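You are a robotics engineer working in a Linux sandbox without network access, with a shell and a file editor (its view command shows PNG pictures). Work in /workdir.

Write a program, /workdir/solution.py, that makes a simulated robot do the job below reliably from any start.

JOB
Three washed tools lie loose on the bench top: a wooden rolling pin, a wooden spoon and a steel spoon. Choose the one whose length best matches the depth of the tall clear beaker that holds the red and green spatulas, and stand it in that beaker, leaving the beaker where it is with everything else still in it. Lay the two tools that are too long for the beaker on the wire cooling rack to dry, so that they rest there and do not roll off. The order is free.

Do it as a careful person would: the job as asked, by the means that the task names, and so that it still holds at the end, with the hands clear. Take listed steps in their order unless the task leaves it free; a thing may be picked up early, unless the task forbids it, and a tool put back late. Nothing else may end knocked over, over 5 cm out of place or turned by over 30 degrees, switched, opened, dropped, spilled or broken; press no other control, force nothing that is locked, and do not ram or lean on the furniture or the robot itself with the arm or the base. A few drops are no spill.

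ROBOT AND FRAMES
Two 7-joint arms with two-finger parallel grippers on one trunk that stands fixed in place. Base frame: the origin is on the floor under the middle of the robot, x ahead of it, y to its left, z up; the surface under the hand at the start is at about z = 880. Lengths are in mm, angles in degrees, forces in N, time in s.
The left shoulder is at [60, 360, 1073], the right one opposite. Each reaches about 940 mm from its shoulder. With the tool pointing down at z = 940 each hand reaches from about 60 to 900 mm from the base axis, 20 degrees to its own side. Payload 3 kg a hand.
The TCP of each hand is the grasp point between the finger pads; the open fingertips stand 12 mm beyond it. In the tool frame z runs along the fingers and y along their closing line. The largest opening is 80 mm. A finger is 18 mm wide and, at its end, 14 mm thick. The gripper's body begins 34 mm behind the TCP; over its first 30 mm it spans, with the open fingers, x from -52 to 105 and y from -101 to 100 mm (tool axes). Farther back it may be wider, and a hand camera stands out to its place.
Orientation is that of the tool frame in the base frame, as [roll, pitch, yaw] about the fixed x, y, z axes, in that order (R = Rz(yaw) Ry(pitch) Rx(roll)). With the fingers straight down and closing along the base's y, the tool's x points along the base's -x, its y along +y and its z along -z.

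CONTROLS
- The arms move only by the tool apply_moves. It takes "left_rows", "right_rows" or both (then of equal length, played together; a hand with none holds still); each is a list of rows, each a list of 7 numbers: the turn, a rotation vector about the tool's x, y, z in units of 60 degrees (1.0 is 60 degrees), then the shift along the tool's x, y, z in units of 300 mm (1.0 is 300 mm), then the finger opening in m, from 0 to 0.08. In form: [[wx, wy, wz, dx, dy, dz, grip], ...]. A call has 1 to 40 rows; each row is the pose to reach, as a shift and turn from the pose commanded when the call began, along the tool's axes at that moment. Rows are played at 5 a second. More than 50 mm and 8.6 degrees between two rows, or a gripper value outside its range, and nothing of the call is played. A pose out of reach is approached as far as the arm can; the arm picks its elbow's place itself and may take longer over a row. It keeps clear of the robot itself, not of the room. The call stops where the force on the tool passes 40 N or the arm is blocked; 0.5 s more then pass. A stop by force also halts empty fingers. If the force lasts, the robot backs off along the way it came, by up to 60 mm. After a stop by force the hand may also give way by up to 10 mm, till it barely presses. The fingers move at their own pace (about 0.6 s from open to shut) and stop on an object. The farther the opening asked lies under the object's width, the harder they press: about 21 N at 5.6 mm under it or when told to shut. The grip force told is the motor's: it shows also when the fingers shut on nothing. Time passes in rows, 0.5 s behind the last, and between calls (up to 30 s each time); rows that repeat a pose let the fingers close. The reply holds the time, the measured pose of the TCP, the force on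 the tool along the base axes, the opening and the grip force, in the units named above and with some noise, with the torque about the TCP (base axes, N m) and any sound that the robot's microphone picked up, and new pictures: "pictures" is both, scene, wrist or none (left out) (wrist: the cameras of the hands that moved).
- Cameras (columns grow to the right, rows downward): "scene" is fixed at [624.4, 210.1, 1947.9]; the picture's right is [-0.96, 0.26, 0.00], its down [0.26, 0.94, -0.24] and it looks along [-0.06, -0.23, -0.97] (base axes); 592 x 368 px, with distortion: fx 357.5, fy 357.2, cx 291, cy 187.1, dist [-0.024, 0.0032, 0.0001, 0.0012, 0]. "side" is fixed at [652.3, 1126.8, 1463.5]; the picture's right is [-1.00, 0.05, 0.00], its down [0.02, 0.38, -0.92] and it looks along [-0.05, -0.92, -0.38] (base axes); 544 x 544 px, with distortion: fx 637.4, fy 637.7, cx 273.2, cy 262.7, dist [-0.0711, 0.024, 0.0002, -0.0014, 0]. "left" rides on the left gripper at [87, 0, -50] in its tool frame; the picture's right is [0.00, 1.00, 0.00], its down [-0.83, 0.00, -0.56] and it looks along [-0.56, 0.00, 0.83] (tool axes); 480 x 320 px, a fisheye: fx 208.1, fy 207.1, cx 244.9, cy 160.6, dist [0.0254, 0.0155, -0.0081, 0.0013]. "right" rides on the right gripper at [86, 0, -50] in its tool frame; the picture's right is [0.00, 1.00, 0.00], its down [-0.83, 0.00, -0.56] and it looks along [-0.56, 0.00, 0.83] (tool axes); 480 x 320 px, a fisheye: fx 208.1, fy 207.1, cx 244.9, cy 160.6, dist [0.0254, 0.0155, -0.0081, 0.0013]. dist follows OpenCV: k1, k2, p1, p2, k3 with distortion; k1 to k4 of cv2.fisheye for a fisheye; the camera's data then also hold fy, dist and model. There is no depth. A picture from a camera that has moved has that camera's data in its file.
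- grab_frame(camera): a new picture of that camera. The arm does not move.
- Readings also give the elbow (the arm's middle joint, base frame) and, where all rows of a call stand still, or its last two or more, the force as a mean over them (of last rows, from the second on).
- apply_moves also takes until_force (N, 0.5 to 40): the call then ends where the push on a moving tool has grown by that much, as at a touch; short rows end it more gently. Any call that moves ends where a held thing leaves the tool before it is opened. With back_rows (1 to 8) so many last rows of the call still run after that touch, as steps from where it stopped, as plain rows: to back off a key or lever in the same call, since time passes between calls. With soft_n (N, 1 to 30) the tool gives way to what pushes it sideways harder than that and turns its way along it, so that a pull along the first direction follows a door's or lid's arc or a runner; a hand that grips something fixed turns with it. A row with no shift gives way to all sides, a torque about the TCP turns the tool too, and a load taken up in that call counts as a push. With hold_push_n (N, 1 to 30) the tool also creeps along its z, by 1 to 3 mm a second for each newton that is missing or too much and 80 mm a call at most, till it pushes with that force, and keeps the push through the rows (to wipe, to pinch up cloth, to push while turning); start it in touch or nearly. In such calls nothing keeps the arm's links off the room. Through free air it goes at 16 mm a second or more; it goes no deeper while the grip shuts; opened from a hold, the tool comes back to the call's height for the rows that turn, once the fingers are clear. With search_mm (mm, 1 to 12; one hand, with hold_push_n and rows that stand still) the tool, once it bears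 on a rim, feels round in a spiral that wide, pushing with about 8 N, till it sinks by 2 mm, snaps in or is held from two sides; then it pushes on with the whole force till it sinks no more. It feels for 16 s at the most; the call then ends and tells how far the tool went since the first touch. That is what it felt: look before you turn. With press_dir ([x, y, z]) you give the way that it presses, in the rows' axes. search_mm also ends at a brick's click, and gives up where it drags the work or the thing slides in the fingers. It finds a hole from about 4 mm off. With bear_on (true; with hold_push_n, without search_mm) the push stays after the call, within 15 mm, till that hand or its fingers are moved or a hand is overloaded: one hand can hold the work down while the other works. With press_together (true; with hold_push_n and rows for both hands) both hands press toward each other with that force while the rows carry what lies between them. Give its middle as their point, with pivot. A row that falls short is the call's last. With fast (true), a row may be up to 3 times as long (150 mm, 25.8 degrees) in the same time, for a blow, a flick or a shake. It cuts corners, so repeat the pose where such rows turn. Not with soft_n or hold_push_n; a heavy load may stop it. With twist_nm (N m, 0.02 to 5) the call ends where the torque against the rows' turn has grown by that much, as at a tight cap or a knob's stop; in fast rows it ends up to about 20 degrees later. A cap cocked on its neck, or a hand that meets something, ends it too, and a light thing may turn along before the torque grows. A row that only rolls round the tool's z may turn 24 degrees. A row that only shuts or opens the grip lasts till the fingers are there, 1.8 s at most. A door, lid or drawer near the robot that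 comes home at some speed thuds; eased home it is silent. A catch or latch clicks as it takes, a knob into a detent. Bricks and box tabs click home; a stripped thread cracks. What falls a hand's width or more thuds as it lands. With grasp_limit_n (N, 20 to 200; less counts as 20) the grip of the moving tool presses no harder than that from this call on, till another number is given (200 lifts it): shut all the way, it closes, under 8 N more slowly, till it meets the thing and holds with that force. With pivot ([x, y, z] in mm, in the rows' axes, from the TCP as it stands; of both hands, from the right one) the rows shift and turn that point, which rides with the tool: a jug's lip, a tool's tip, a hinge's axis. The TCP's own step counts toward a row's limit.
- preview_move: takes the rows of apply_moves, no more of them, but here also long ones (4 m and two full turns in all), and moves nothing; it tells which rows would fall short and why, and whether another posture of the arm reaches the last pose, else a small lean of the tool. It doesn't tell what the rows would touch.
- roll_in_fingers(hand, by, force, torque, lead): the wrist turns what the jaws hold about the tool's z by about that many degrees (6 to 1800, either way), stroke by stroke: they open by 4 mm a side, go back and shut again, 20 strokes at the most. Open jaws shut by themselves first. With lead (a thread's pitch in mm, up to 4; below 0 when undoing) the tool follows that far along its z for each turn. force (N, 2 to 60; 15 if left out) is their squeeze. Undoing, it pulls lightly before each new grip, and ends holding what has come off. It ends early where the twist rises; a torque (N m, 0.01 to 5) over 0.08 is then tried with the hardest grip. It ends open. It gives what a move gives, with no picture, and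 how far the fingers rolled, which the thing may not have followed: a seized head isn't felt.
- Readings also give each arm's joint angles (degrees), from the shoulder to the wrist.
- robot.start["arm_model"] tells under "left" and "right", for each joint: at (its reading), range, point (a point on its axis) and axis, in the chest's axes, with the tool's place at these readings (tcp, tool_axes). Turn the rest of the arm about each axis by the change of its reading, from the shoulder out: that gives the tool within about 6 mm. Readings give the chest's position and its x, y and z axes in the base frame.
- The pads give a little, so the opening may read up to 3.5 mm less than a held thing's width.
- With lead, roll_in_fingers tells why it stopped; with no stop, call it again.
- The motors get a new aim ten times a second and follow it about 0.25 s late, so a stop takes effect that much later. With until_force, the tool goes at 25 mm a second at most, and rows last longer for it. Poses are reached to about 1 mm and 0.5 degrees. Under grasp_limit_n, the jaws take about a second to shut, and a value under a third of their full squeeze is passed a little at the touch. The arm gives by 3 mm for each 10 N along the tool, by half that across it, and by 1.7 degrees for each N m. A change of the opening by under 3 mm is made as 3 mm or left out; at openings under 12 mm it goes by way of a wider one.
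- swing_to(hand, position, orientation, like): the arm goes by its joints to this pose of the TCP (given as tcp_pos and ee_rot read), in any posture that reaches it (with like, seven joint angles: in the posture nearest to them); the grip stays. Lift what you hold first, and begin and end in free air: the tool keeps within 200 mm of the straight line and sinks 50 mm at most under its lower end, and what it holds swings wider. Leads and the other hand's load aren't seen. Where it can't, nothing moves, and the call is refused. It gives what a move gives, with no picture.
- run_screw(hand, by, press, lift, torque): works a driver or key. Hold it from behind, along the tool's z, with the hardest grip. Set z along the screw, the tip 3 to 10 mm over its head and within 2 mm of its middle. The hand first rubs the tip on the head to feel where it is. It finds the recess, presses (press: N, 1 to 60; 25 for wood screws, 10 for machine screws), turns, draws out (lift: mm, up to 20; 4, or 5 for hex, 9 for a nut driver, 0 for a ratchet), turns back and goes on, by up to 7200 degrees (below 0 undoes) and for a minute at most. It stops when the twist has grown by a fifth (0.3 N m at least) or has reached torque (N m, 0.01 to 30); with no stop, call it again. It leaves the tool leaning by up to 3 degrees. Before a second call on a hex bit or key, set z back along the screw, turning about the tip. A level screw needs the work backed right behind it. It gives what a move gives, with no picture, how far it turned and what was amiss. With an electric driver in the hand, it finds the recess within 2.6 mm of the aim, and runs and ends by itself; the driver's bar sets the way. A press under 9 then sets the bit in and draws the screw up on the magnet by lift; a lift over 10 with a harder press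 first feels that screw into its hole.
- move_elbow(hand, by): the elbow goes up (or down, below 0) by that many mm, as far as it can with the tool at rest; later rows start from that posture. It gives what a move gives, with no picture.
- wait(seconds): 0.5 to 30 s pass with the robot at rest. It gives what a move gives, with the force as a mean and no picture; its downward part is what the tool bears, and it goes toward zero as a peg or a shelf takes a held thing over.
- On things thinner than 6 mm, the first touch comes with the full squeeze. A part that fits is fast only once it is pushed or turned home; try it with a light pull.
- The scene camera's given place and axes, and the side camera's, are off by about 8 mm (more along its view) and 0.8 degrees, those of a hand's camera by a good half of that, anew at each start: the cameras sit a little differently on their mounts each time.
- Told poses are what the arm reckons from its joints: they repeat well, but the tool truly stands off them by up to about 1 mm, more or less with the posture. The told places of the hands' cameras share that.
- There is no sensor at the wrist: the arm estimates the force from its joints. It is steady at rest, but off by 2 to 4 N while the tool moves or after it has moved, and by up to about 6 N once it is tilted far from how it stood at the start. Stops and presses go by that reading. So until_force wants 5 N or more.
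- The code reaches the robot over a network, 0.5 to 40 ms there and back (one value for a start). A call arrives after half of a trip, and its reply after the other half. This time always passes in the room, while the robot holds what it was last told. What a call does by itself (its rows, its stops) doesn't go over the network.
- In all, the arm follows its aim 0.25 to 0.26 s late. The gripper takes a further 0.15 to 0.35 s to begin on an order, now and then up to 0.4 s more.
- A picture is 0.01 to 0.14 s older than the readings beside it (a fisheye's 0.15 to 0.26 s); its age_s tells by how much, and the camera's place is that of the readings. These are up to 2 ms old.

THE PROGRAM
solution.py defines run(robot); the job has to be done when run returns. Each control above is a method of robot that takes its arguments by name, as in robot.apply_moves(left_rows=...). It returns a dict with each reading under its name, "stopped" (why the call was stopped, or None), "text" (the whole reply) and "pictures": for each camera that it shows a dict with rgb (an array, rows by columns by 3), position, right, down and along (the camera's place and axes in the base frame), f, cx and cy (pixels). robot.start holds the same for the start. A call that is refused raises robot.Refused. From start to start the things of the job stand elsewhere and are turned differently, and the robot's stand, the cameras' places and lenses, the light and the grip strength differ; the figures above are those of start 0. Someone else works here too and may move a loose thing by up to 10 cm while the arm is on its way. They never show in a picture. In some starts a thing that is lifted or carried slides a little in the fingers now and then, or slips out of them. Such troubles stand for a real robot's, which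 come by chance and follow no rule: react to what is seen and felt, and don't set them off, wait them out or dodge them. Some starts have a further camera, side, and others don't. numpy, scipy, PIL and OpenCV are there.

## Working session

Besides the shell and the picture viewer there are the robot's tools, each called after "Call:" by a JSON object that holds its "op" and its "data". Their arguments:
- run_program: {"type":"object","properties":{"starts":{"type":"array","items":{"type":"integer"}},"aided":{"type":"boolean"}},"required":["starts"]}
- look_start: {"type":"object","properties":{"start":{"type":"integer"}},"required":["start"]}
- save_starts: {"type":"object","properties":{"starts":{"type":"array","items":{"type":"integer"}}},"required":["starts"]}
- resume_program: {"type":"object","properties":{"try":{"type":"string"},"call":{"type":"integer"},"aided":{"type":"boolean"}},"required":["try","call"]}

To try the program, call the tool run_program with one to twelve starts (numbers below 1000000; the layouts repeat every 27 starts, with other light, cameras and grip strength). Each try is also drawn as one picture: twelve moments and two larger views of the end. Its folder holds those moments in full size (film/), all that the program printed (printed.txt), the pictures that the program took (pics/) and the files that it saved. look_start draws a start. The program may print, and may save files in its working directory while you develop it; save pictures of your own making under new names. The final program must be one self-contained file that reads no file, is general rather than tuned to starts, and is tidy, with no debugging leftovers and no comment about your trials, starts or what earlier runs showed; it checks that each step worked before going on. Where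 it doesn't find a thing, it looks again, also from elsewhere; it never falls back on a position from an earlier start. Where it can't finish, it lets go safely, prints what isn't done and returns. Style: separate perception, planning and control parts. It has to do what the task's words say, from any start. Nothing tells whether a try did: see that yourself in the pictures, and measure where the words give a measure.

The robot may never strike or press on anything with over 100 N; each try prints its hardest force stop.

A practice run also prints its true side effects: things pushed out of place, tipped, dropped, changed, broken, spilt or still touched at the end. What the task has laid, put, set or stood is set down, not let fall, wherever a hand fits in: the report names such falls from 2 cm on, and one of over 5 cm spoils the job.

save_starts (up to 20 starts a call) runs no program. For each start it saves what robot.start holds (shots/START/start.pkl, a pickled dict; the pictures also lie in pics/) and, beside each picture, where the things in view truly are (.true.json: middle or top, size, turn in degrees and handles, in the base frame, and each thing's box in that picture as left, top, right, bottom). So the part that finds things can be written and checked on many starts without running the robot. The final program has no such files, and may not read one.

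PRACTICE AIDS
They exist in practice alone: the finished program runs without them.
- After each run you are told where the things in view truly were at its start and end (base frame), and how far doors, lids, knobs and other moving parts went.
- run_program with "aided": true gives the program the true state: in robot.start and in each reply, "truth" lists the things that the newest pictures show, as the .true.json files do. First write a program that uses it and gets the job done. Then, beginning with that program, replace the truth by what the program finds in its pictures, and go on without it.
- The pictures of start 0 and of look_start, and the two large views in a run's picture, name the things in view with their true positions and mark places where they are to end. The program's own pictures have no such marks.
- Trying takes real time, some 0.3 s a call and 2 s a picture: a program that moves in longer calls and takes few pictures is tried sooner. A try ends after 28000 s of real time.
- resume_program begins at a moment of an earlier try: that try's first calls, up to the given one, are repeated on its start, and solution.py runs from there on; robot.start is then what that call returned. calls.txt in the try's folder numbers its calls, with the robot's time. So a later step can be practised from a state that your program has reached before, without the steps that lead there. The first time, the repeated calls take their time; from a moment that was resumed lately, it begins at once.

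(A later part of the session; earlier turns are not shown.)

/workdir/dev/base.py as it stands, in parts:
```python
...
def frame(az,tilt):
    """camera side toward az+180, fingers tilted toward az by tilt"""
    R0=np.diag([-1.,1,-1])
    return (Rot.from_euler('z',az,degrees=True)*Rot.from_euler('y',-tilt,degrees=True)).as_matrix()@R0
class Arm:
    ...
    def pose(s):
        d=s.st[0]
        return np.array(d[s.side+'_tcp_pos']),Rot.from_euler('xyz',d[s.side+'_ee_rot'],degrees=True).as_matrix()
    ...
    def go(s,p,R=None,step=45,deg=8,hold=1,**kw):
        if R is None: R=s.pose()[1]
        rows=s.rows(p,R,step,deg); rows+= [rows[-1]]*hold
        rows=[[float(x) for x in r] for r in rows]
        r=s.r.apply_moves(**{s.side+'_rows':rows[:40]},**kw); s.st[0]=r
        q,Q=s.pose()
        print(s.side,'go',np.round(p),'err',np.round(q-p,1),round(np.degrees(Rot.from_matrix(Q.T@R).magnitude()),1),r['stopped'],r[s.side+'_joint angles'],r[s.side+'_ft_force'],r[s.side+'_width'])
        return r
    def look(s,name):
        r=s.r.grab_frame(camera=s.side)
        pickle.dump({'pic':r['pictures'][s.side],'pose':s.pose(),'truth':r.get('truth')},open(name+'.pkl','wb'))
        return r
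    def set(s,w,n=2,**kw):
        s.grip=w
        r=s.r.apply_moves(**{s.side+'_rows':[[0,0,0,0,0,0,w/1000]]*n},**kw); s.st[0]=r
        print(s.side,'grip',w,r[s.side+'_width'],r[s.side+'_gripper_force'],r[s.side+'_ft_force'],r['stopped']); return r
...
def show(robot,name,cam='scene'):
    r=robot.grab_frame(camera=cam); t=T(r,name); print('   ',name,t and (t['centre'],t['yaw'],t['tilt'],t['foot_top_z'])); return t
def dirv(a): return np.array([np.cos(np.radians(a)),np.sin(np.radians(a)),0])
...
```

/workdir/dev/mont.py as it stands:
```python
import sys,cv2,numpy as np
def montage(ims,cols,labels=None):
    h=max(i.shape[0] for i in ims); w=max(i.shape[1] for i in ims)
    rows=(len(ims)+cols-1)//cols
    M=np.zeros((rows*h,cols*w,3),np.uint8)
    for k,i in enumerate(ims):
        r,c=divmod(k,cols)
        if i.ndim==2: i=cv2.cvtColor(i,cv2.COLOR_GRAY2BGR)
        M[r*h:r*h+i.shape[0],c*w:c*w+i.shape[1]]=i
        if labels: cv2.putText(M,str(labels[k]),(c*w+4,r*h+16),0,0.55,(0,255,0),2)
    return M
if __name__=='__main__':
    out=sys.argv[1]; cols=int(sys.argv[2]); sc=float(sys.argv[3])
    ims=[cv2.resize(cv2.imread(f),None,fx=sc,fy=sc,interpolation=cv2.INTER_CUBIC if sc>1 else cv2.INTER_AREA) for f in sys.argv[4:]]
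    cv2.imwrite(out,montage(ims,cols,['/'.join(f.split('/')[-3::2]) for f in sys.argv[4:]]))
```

Call:
{"op": "run_program", "data": {"starts": [0], "aided": true}}

```text
start 0: the program ran to its end; ended at 21 s after 24 calls; force stops 0; side effects: dessert spoon is still touched; picture: runs/006_start0/film.png
truly, at the start (base frame, mm): spoon middle [450.0, -45.0, 889.0], turned -90.0 degrees; beaker top [890.0, 253.0, 884.0], turned -90.0 degrees; rolling pin middle [492.0, -436.0, 908.0], turned -9.0 degrees; rack top [739.0, -159.0, 898.0], turned -20.0 degrees; wooden spoon middle [343.0, -118.0, 888.0], turned -98.0 degrees; raw croissant middle [686.0, 148.0, 908.0]; raw croissant middle [573.0, 271.0, 908.0]; raw croissant middle [476.0, 164.0, 907.0]; large baking tray middle [486.0, 289.0, 893.0], turned 1.0 degrees; stiff baking liner middle [486.0, 289.0, 882.0], turned 1.0 degrees; spatula middle [866.0, 285.0, 1008.0], turned -60.0 degrees; raw croissant middle [410.0, 295.0, 909.0]; raw croissant middle [664.0, 414.0, 911.0]; spatula middle [911.0, 220.0, 1008.0], turned 122.0 degrees; raw croissant middle [503.0, 410.0, 907.0]; tool beaker middle [890.0, 253.0, 966.0], turned -90.0 degrees
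truly, at the end (base frame, mm): spoon middle [600.0, -45.0, 1042.0], turned 125.0 degrees; beaker top [890.0, 253.0, 884.0], turned -90.0 degrees; rolling pin middle [492.0, -436.0, 908.0], turned -9.0 degrees; rack top [739.0, -159.0, 898.0], turned -20.0 degrees; wooden spoon middle [343.0, -118.0, 888.0], turned -98.0 degrees; cooling rack middle [739.0, -159.0, 889.0], turned -20.0 degrees; raw croissant middle [686.0, 148.0, 908.0]; raw croissant middle [476.0, 164.0, 907.0]; raw croissant middle [573.0, 271.0, 908.0]; large baking tray middle [486.0, 289.0, 893.0], turned 1.0 degrees; stiff baking liner middle [486.0, 289.0, 882.0], turned 1.0 degrees; raw croissant middle [410.0, 295.0, 909.0]; spatula middle [911.0, 220.0, 1008.0], turned 122.0 degrees; tool beaker middle [890.0, 253.0, 966.0], turned -90.0 degrees; spatula middle [866.0, 285.0, 1008.0], turned -60.0 degrees; bowl scraper middle [891.0, 252.0, 938.0], turned 32.0 degrees
left go [ 480  200 1200] err [-0.3  0.6  0.4] 0.1 None [14.5, -20.3, 5.3, 121.0, 1.9, 79.1, 19.2] [0.8, -0.2, -1.5] 80.0
right go [ 450.  -50. 1030.] err [0.2 0.1 0.1] 0.2 None [23.5, -5.9, 14.6, 131.7, 2.1, 53.9, -53.1] [1.4, -1.6, 0.9] 30.0
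right go [450. -50. 905.] err [-0.2 -0.7 -0.6] 0.1 None [23.4, 7.1, 14.7, 137.8, -2.8, 35.3, -49.6] [0.3, 0.0, 0.8] 30.0
right go [450. -50. 885.] err [ 0.  -0.3  7.1] 0.1 stopped in row 9 (right hand): the force on the tool changed by as much as was asked; the commanded pose now lies on the row's line, as far along as the tool got [23.5, 8.8, 14.6, 137.9, -3.7, 33.5, -48.9] [1.0, -0.7, 0.0] 30.2
touch [450.  -50.8 892.1]
right go [450. -50. 894.] err [ 0.2 -0.3 -0.3] 0.0 None [23.5, 8.6, 14.6, 137.9, -3.6, 33.6, -49.0] [0.8, -0.6, -0.2] 30.0
right grip 0 6.4 21.0 [0.9, -0.7, -0.2] None
right go [ 450.  -50. 1000.] err [-0.3  0.6  0.3] 0.0 None [22.9, -3.5, 15.5, 133.8, 1.5, 49.5, -52.5] [-0.5, -0.8, -0.2] 6.4
    spoon ([450.0, -44.0, 996.0], -90.0, 1, [987.0, 1005.0])
right go [ 600.  -50. 1035.] err [0.7 0.1 0.6] 0.4 None [8.9, 19.5, 3.5, 120.1, 98.4, 80.9, -140.5] [-0.8, -1.7, -0.6] 6.2
    spoon ([601.0, -45.0, 1042.0], -79.0, 90, [948.0, 1137.0])
left go [ 498.  -50. 1230.] err [-0.6 -0.3  0.4] 0.1 None [4.2, -13.6, 42.0, 120.4, -44.6, 40.5, 75.6] [0.8, -1.5, -1.5] 29.8
left go [ 561.  -50. 1151.] err [-0.1  0.8 -0.6] 0.0 None [-0.5, 1.5, 44.6, 117.4, -64.9, 38.0, 89.2] [0.4, -3.0, -2.3] 29.8
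every row is in reach
left go [ 600.  -50. 1120.] err [ 0.4 -0.1  0.4] 0.1 None [0.6, 10.5, 42.7, 112.5, -73.7, 39.2, 92.9] [1.0, -1.9, -1.2] 29.8
    spoon ([600.0, -45.0, 1042.0], 125.0, 90, [948.0, 1137.0])
```

```bash
cd /workdir; D=$(ls -d runs/* | tail -1); head -12 $D/printed.txt | cut -c1-160 ; ls $D/pics | grep png; python3 dev/mont.py /tmp/a.png 3 1.3 $(ls $D/pics/*.png | grep -v "/000_\|scene")
```

```text
left go [ 480  200 1200] err [-0.3  0.6  0.4] 0.1 None [14.5, -20.3, 5.3, 121.0, 1.9, 79.1, 19.2] [0.8, -0.2, -1.5] 80.0
right go [ 450.  -50. 1030.] err [0.2 0.1 0.1] 0.2 None [23.5, -5.9, 14.6, 131.7, 2.1, 53.9, -53.1] [1.4, -1.6, 0.9] 30.0
right go [450. -50. 905.] err [-0.2 -0.7 -0.6] 0.1 None [23.4, 7.1, 14.7, 137.8, -2.8, 35.3, -49.6] [0.3, 0.0, 0.8] 30.0
right go [450. -50. 885.] err [ 0.  -0.3  7.1] 0.1 stopped in row 9 (right hand): the force on the tool changed by as much as was asked; the commanded pose now 
touch [450.  -50.8 892.1]
right go [450. -50. 894.] err [ 0.2 -0.3 -0.3] 0.0 None [23.5, 8.6, 14.6, 137.9, -3.6, 33.6, -49.0] [0.8, -0.6, -0.2] 30.0
right grip 0 6.4 21.0 [0.9, -0.7, -0.2] None
right go [ 450.  -50. 1000.] err [-0.3  0.6  0.3] 0.0 None [22.9, -3.5, 15.5, 133.8, 1.5, 49.5, -52.5] [-0.5, -0.8, -0.2] 6.4
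    spoon ([450.0, -44.0, 996.0], -90.0, 1, [987.0, 1005.0])
right go [ 600.  -50. 1035.] err [0.7 0.1 0.6] 0.4 None [8.9, 19.5, 3.5, 120.1, 98.4, 80.9, -140.5] [-0.8, -1.7, -0.6] 6.2
    spoon ([601.0, -45.0, 1042.0], -79.0, 90, [948.0, 1137.0])
left go [ 498.  -50. 1230.] err [-0.6 -0.3  0.4] 0.1 None [4.2, -13.6, 42.0, 120.4, -44.6, 40.5, 75.6] [0.8, -1.5, -1.5] 29.8
000_left.png
000_right.png
000_scene.png
000_side.png
003_right.png
010_right.png
012_right.png
013_scene.png
015_right.png
016_right.png
019_left.png
021_left.png
022_side.png
025_left.png
026_right.png
027_side.png
```

View /tmp/a.png

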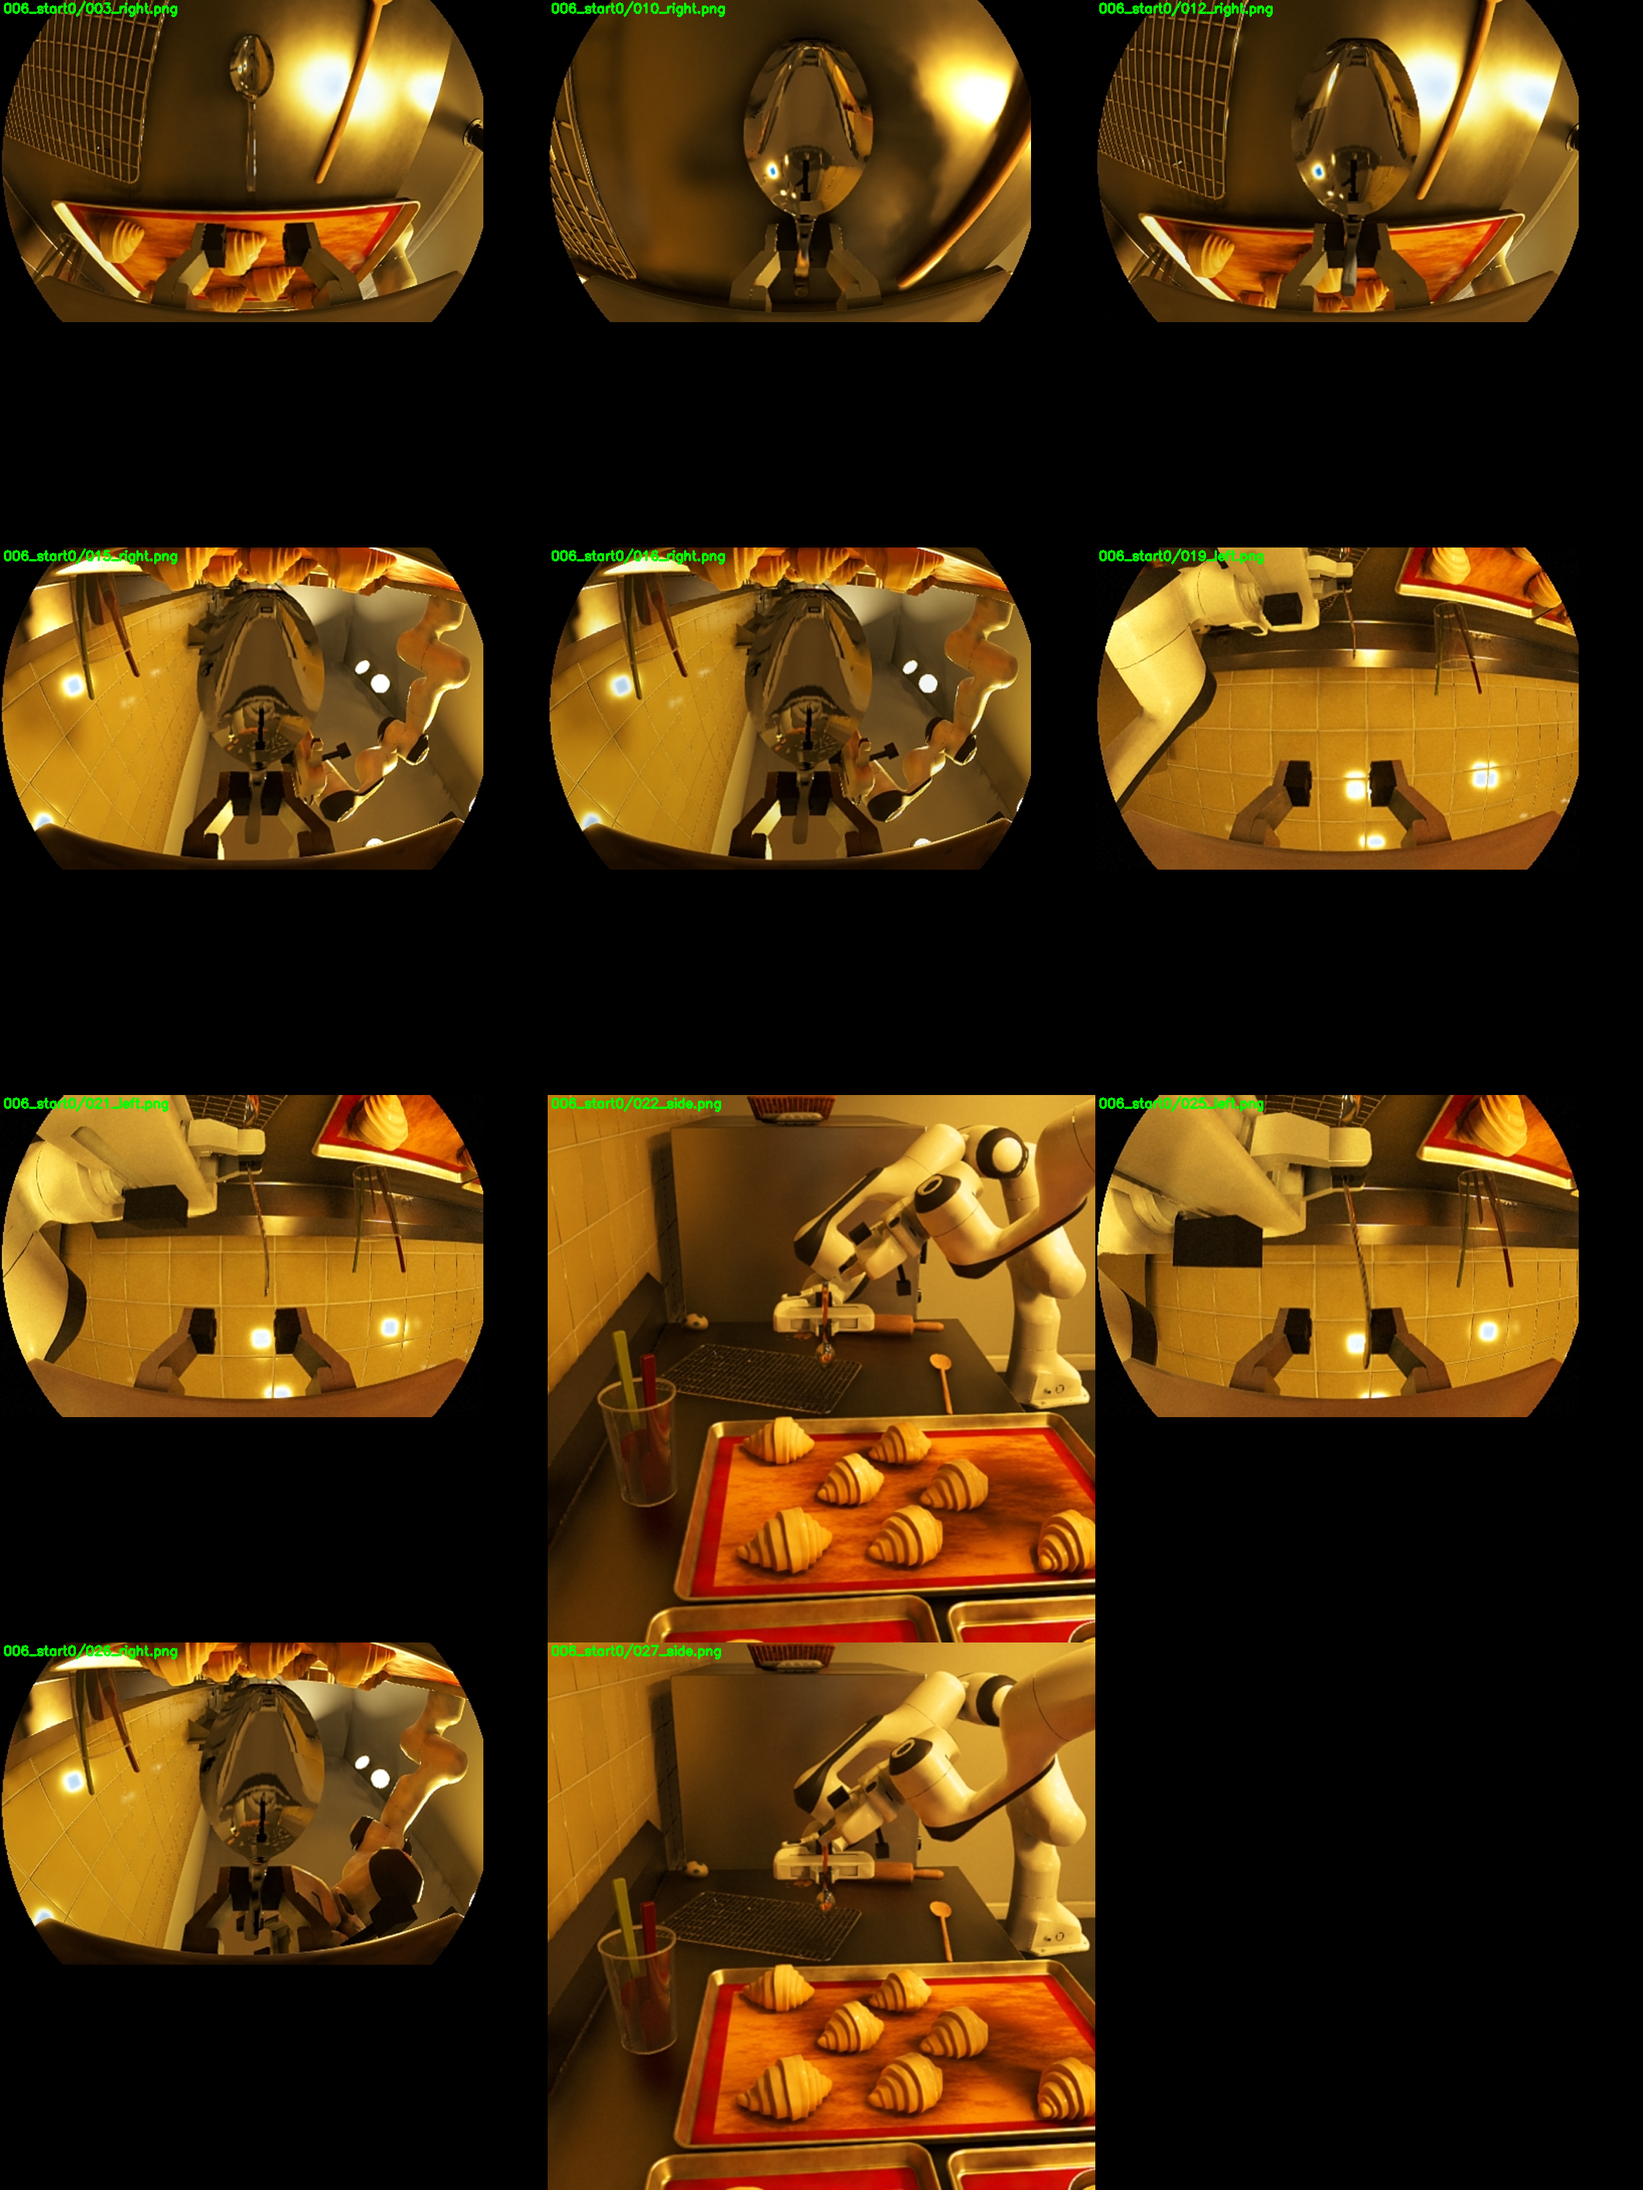

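```bash
cd /workdir; tail -6 runs/006_start0/calls.txt; cat > dev/ex4.py <<'E'
def run(robot):
    st=[robot.wait(seconds=0.5)]; L=Arm(robot,'left',st); R=Arm(robot,'right',st)
    L.grip=30; R.grip=0
    H=np.array([600,-39.5,1120.]); RL=frame(0,52)
    L.go(H,RL); L.set(0,4); L.look('k0'); show(robot,'spoon','right')
    R.set(30,3); p,Q=R.pose(); R.go(p-Q[:,2]*40); show(robot,'spoon','right'); L.look('k1')
    R.go(p-Q[:,2]*100+50*Z); R.look('k2'); t=show(robot,'spoon','right')
    R.go([500,-300,1100],frame(0,0)); L.look('k3')
    u=dirv(32);v=dirv(122); c=np.array([890,253,0.])
    L.go(c-150*u+1200*Z,frame(32,57)); L.look('k4'); show(robot,'spoon','side')
    L.go(c-52*u+12*v+1245*Z,frame(32,64)); L.look('k5'); show(robot,'spoon','side')
    L.go(c-40*u+12*v+1180*Z,frame(32,60),step=15); L.look('k6'); show(robot,'spoon','side')
    L.go(c-26*u+12*v+1110*Z,frame(32,57),step=5,until_force=5); L.look('k7'); show(robot,'spoon','side')
    L.go(c-26*u+12*v+1054*Z,frame(32,57),step=3,until_force=5); L.look('k8'); show(robot,'spoon','side')
    L.set(20,3); L.look('k9'); show(robot,'spoon','side'); p,Q=L.pose()
    L.go(p-Q[:,2]*60+10*Z,step=10); L.look('k10'); show(robot,'spoon','side')
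    L.go(c-90*u+1230*Z,frame(32,30)); L.look('k11')
E
cat dev/base.py dev/ex4.py > solution.py
```

```text
19 18.9 s grab_frame
20 18.9 s preview_move
21 20.7 s apply_moves
22 20.7 s grab_frame
23 20.7 s grab_frame
24 20.7 s grab_frame
```

Call:
{"op": "resume_program", "data": {"try": "006_start0", "call": 21, "aided": true}}

```text
start 0: the program ran to its end; ended at 51 s after 37 calls; force stops 0; side effects: none; picture: runs/007_start0/film.png
truly, at the start (base frame, mm): spoon middle [450.0, -45.0, 889.0], turned -90.0 degrees; beaker top [890.0, 253.0, 884.0], turned -90.0 degrees; rolling pin middle [492.0, -436.0, 908.0], turned -9.0 degrees; rack top [739.0, -159.0, 898.0], turned -20.0 degrees; wooden spoon middle [343.0, -118.0, 888.0], turned -98.0 degrees; raw croissant middle [686.0, 148.0, 908.0]; raw croissant middle [573.0, 271.0, 908.0]; raw croissant middle [476.0, 164.0, 907.0]; large baking tray middle [486.0, 289.0, 893.0], turned 1.0 degrees; stiff baking liner middle [486.0, 289.0, 882.0], turned 1.0 degrees; spatula middle [866.0, 285.0, 1008.0], turned -60.0 degrees; raw croissant middle [410.0, 295.0, 909.0]; raw croissant middle [664.0, 414.0, 911.0]; spatula middle [911.0, 220.0, 1008.0], turned 122.0 degrees; raw croissant middle [503.0, 410.0, 907.0]; tool beaker middle [890.0, 253.0, 966.0], turned -90.0 degrees
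truly, at the end (base frame, mm): spoon middle [861.0, 261.0, 977.0], turned -33.0 degrees; beaker top [889.0, 253.0, 884.0], turned -92.0 degrees; rolling pin middle [492.0, -436.0, 908.0], turned -9.0 degrees; rack top [739.0, -159.0, 898.0], turned -20.0 degrees; wooden spoon middle [343.0, -118.0, 888.0], turned -98.0 degrees; spatula middle [907.0, 218.0, 1008.0], turned 117.0 degrees; spatula middle [866.0, 285.0, 1008.0], turned -61.0 degrees; tool beaker middle [889.0, 253.0, 966.0], turned -92.0 degrees; bowl scraper middle [897.0, 239.0, 936.0], turned 30.0 degrees; cooling rack middle [739.0, -159.0, 889.0], turned -20.0 degrees; raw croissant middle [686.0, 148.0, 908.0]; raw croissant middle [573.0, 271.0, 908.0]; raw croissant middle [664.0, 414.0, 911.0]
left go [ 600.  -40. 1120.] err [ 0.5 -0.2 -0.5] 0.3 None [-0.3, 9.1, 42.3, 114.1, -73.5, 37.9, 92.6] [2.4, -3.6, -2.1] 29.8
left grip 0 2.6 21.5 [2.2, -2.7, -2.1] None
    spoon ([600.0, -45.0, 1042.0], 99.0, 92, [947.0, 1137.0])
right grip 30 30.2 0.2 [-1.4, -1.0, 0.9] None
right go [ 600.  -89. 1035.] err [-0.3  0.2  0.1] 0.1 None [6.0, 18.5, 1.6, 121.6, 95.3, 84.4, -140.1] [-0.4, -0.5, 0.1] 30.2
    spoon ([600.0, -45.0, 1042.0], 100.0, 92, [947.0, 1137.0])
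right go [ 600. -149. 1086.] err [ 0.3 -0.8 -0.1] 0.4 None [1.8, 12.5, -1.5, 122.6, 90.2, 89.6, -135.3] [-0.9, 0.5, 0.6] 30.2
    spoon ([600.0, -45.0, 1042.0], 100.0, 92, [947.0, 1137.0])
right go [ 500 -300 1100] err [ 0.5 -0.6 -1. ] 0.2 None [-17.6, -20.7, 23.2, 134.5, 9.0, 65.1, 0.4] [1.4, -2.0, 1.6] 30.2
left go [ 763.  174. 1200.] err [-1.   1.  -0.5] 0.2 None [-4.6, 16.1, 31.0, 94.7, -70.7, 55.4, 90.6] [1.1, -2.7, -1.7] 2.6
    spoon ([771.0, 173.0, 1123.0], 49.0, 91, [1027.0, 1219.0])
left go [ 840.  236. 1245.] err [-0.  -0.1  0.1] 0.3 None [-4.9, 24.9, 26.5, 79.4, -77.0, 52.5, 84.6] [-0.6, -2.6, -2.6] 2.6
    spoon ([856.0, 239.0, 1170.0], 40.0, 92, [1073.0, 1267.0])
left go [ 850.  242. 1180.] err [ 0.4 -0.4  0. ] 0.4 None [-6.7, 28.9, 27.6, 81.2, -78.6, 50.6, 88.1] [1.7, -2.0, -0.5] 2.6
    spoon ([863.0, 243.0, 1104.0], 41.0, 91, [1007.0, 1200.0])
left go [ 862.  249. 1110.] err [-0.1 -0.4  0. ] 0.3 None [-6.2, 33.9, 25.5, 81.3, -79.7, 48.2, 90.7] [-0.3, -3.3, -1.5] 2.6
    spoon ([870.0, 248.0, 1034.0], 52.0, 92, [938.0, 1130.0])
left go [ 862.  249. 1054.] err [-0.2  0.4  1.2] 0.3 None [-6.3, 37.2, 25.0, 83.1, -84.9, 46.6, 96.9] [1.8, -4.1, -1.1] 2.6
    spoon ([870.0, 248.0, 978.0], 49.0, 91, [883.0, 1074.0])
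left grip 20 19.5 0.1 [2.2, -4.6, 0.2] None
    spoon ([866.0, 251.0, 979.0], 17.0, 89, [883.0, 1075.0])
left go [ 819.  223. 1098.] err [-0.6  0.5 -0.7] 0.3 None [-6.2, 27.9, 26.8, 91.7, -81.5, 48.5, 97.7] [2.2, -4.8, -2.5] 19.6
    spoon ([861.0, 261.0, 977.0], -33.0, 81, [881.0, 1073.0])
left go [ 814.  205. 1230.] err [ 0.6 -0.2  0.4] 0.3 None [-4.8, 34.8, 36.1, 58.1, -45.3, 76.8, 59.7] [0.8, -1.9, -0.3] 19.6
```

```bash
cd /workdir; D=$(ls -d runs/* | tail -1); python3 dev/mont.py /tmp/a.png 4 1 $(ls $D/pics/*.png | grep -v "/000_\|scene\|side" | tail -15); python3 - <<E
import cv2,glob,sys
sys.path.insert(0,'dev'); from mont import montage
fs=sorted(glob.glob('$D/pics/*side.png'))[-6:]
cv2.imwrite('/tmp/b.png',montage([cv2.resize(cv2.imread(f)[130:430,20:170],None,fx=2,fy=2,interpolation=cv2.INTER_CUBIC) for f in fs],6))
E
```

```text
(no output)
```

View /tmp/a.png

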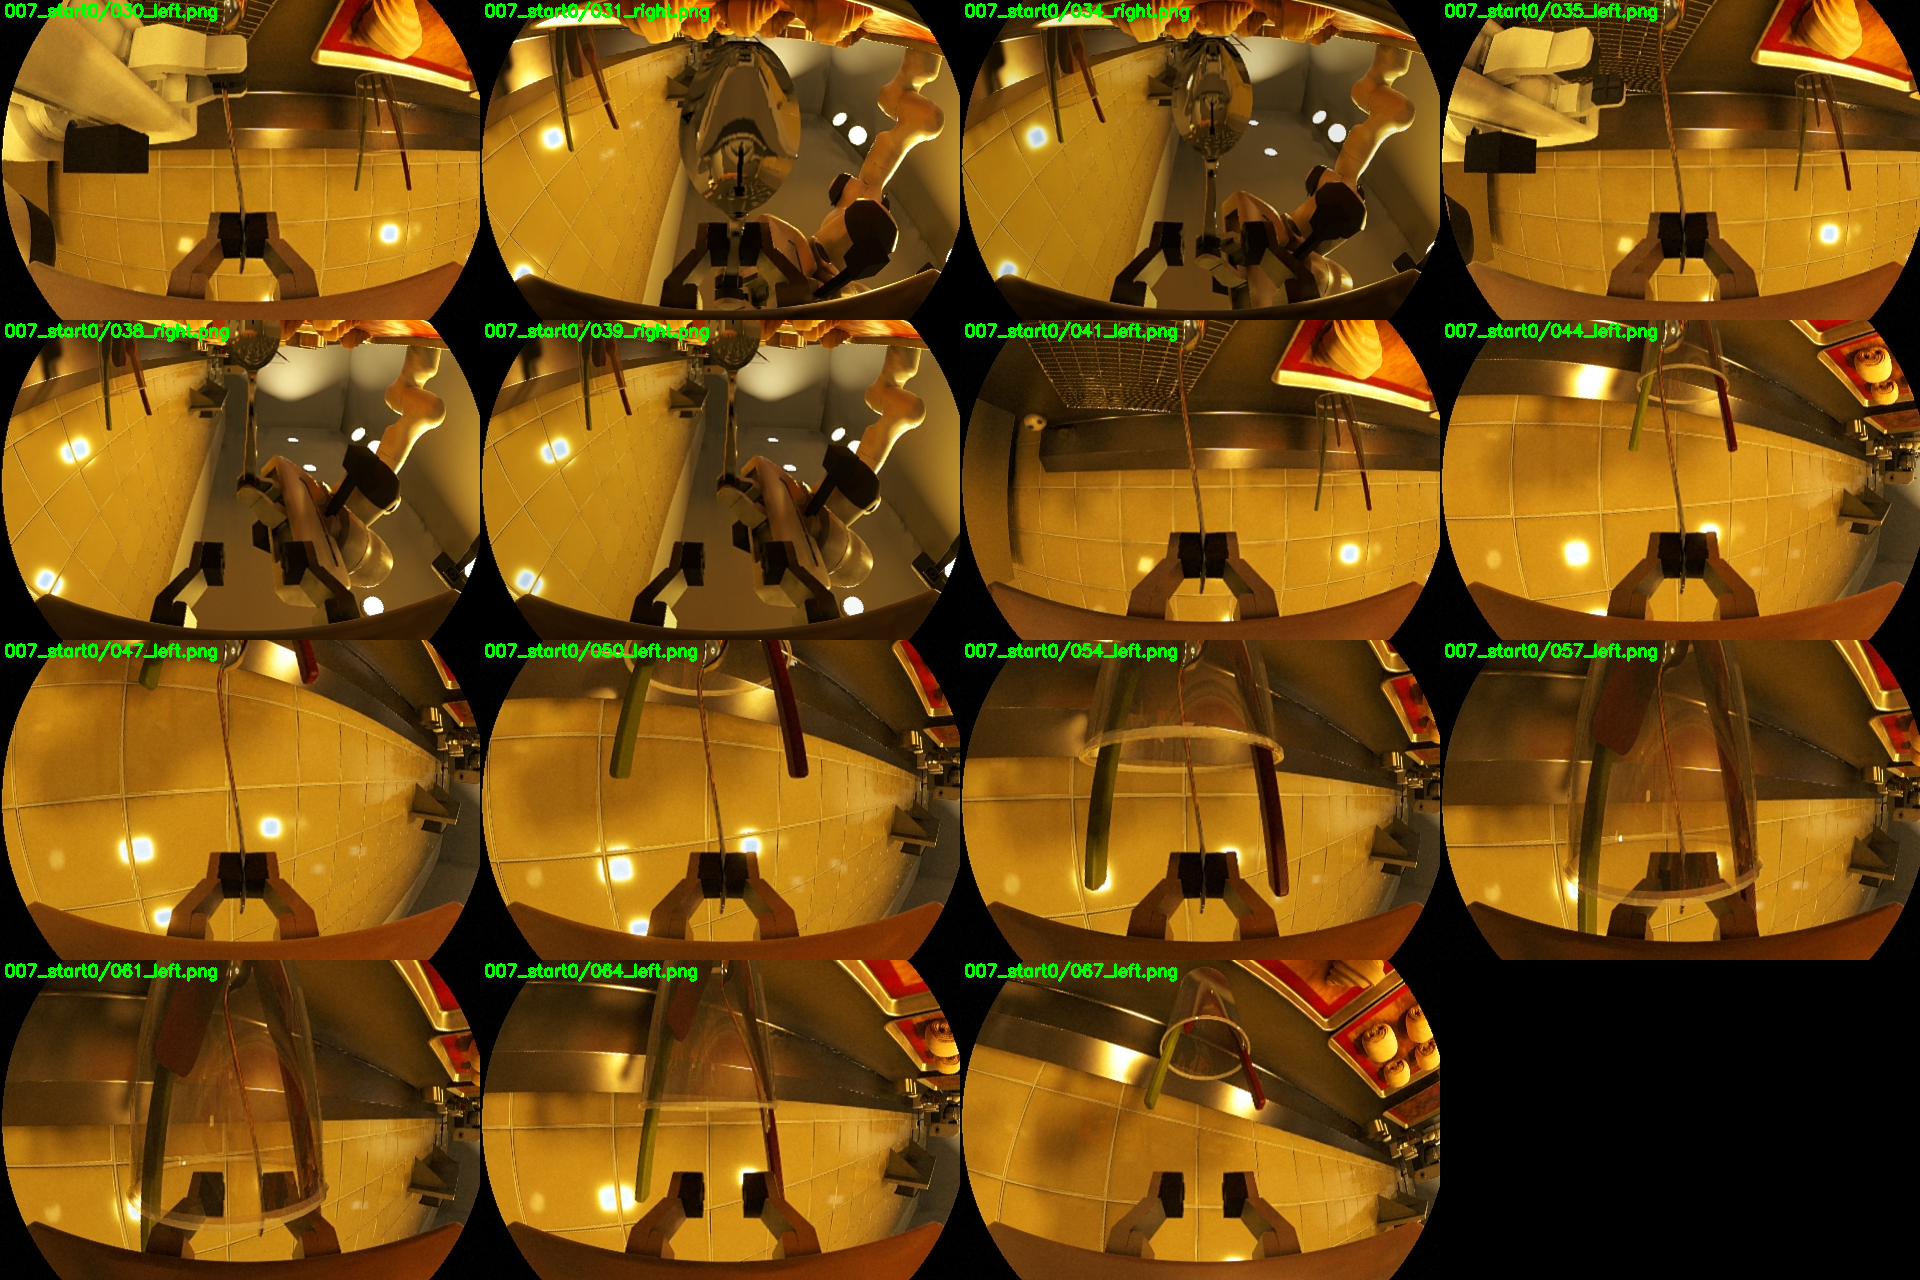

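View /tmp/b.png

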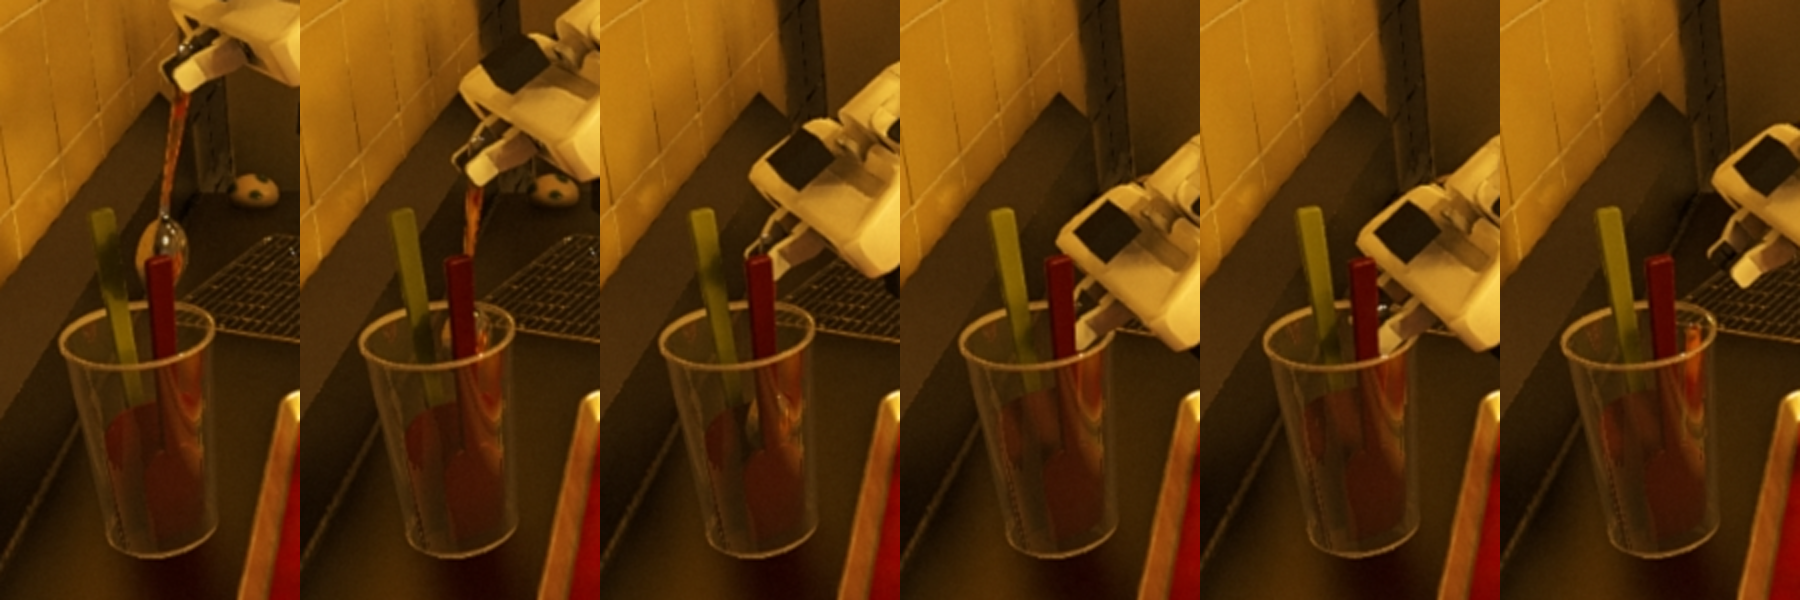

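```bash
cd /workdir; cat > /tmp/t.py <<'E'
import sys; sys.path.insert(0,'dev')
from cam import *; from mont import montage
g=lambda im:(255*(im/255.)**0.6).astype(np.uint8)
ims=[]
for f,x0 in [('runs/003_start0/pics/015_left.png',70),('runs/003_start0/pics/030_left.png',70),('runs/003_start0/pics/027_left.png',300),('runs/007_start0/pics/067_left.png',140)]:
    im=g(cv2.imread(f))[195:305,x0:x0+110]; im=cv2.resize(im,None,fx=7,fy=7,interpolation=cv2.INTER_CUBIC)
    for k in range(0,110,10):
        cv2.putText(im,str(x0+k),(k*7+3,14),0,0.4,(255,255,0)); cv2.putText(im,str(195+k),(0,k*7+7),0,0.4,(255,255,0))
        for j in range(0,110,10): cv2.circle(im,(k*7+3,j*7+3),1,(255,255,0))
    ims.append(im)
cv2.imwrite('/tmp/a.png',montage(ims,2))
E
python3 /tmp/t.py
```

```text
(no output)
```

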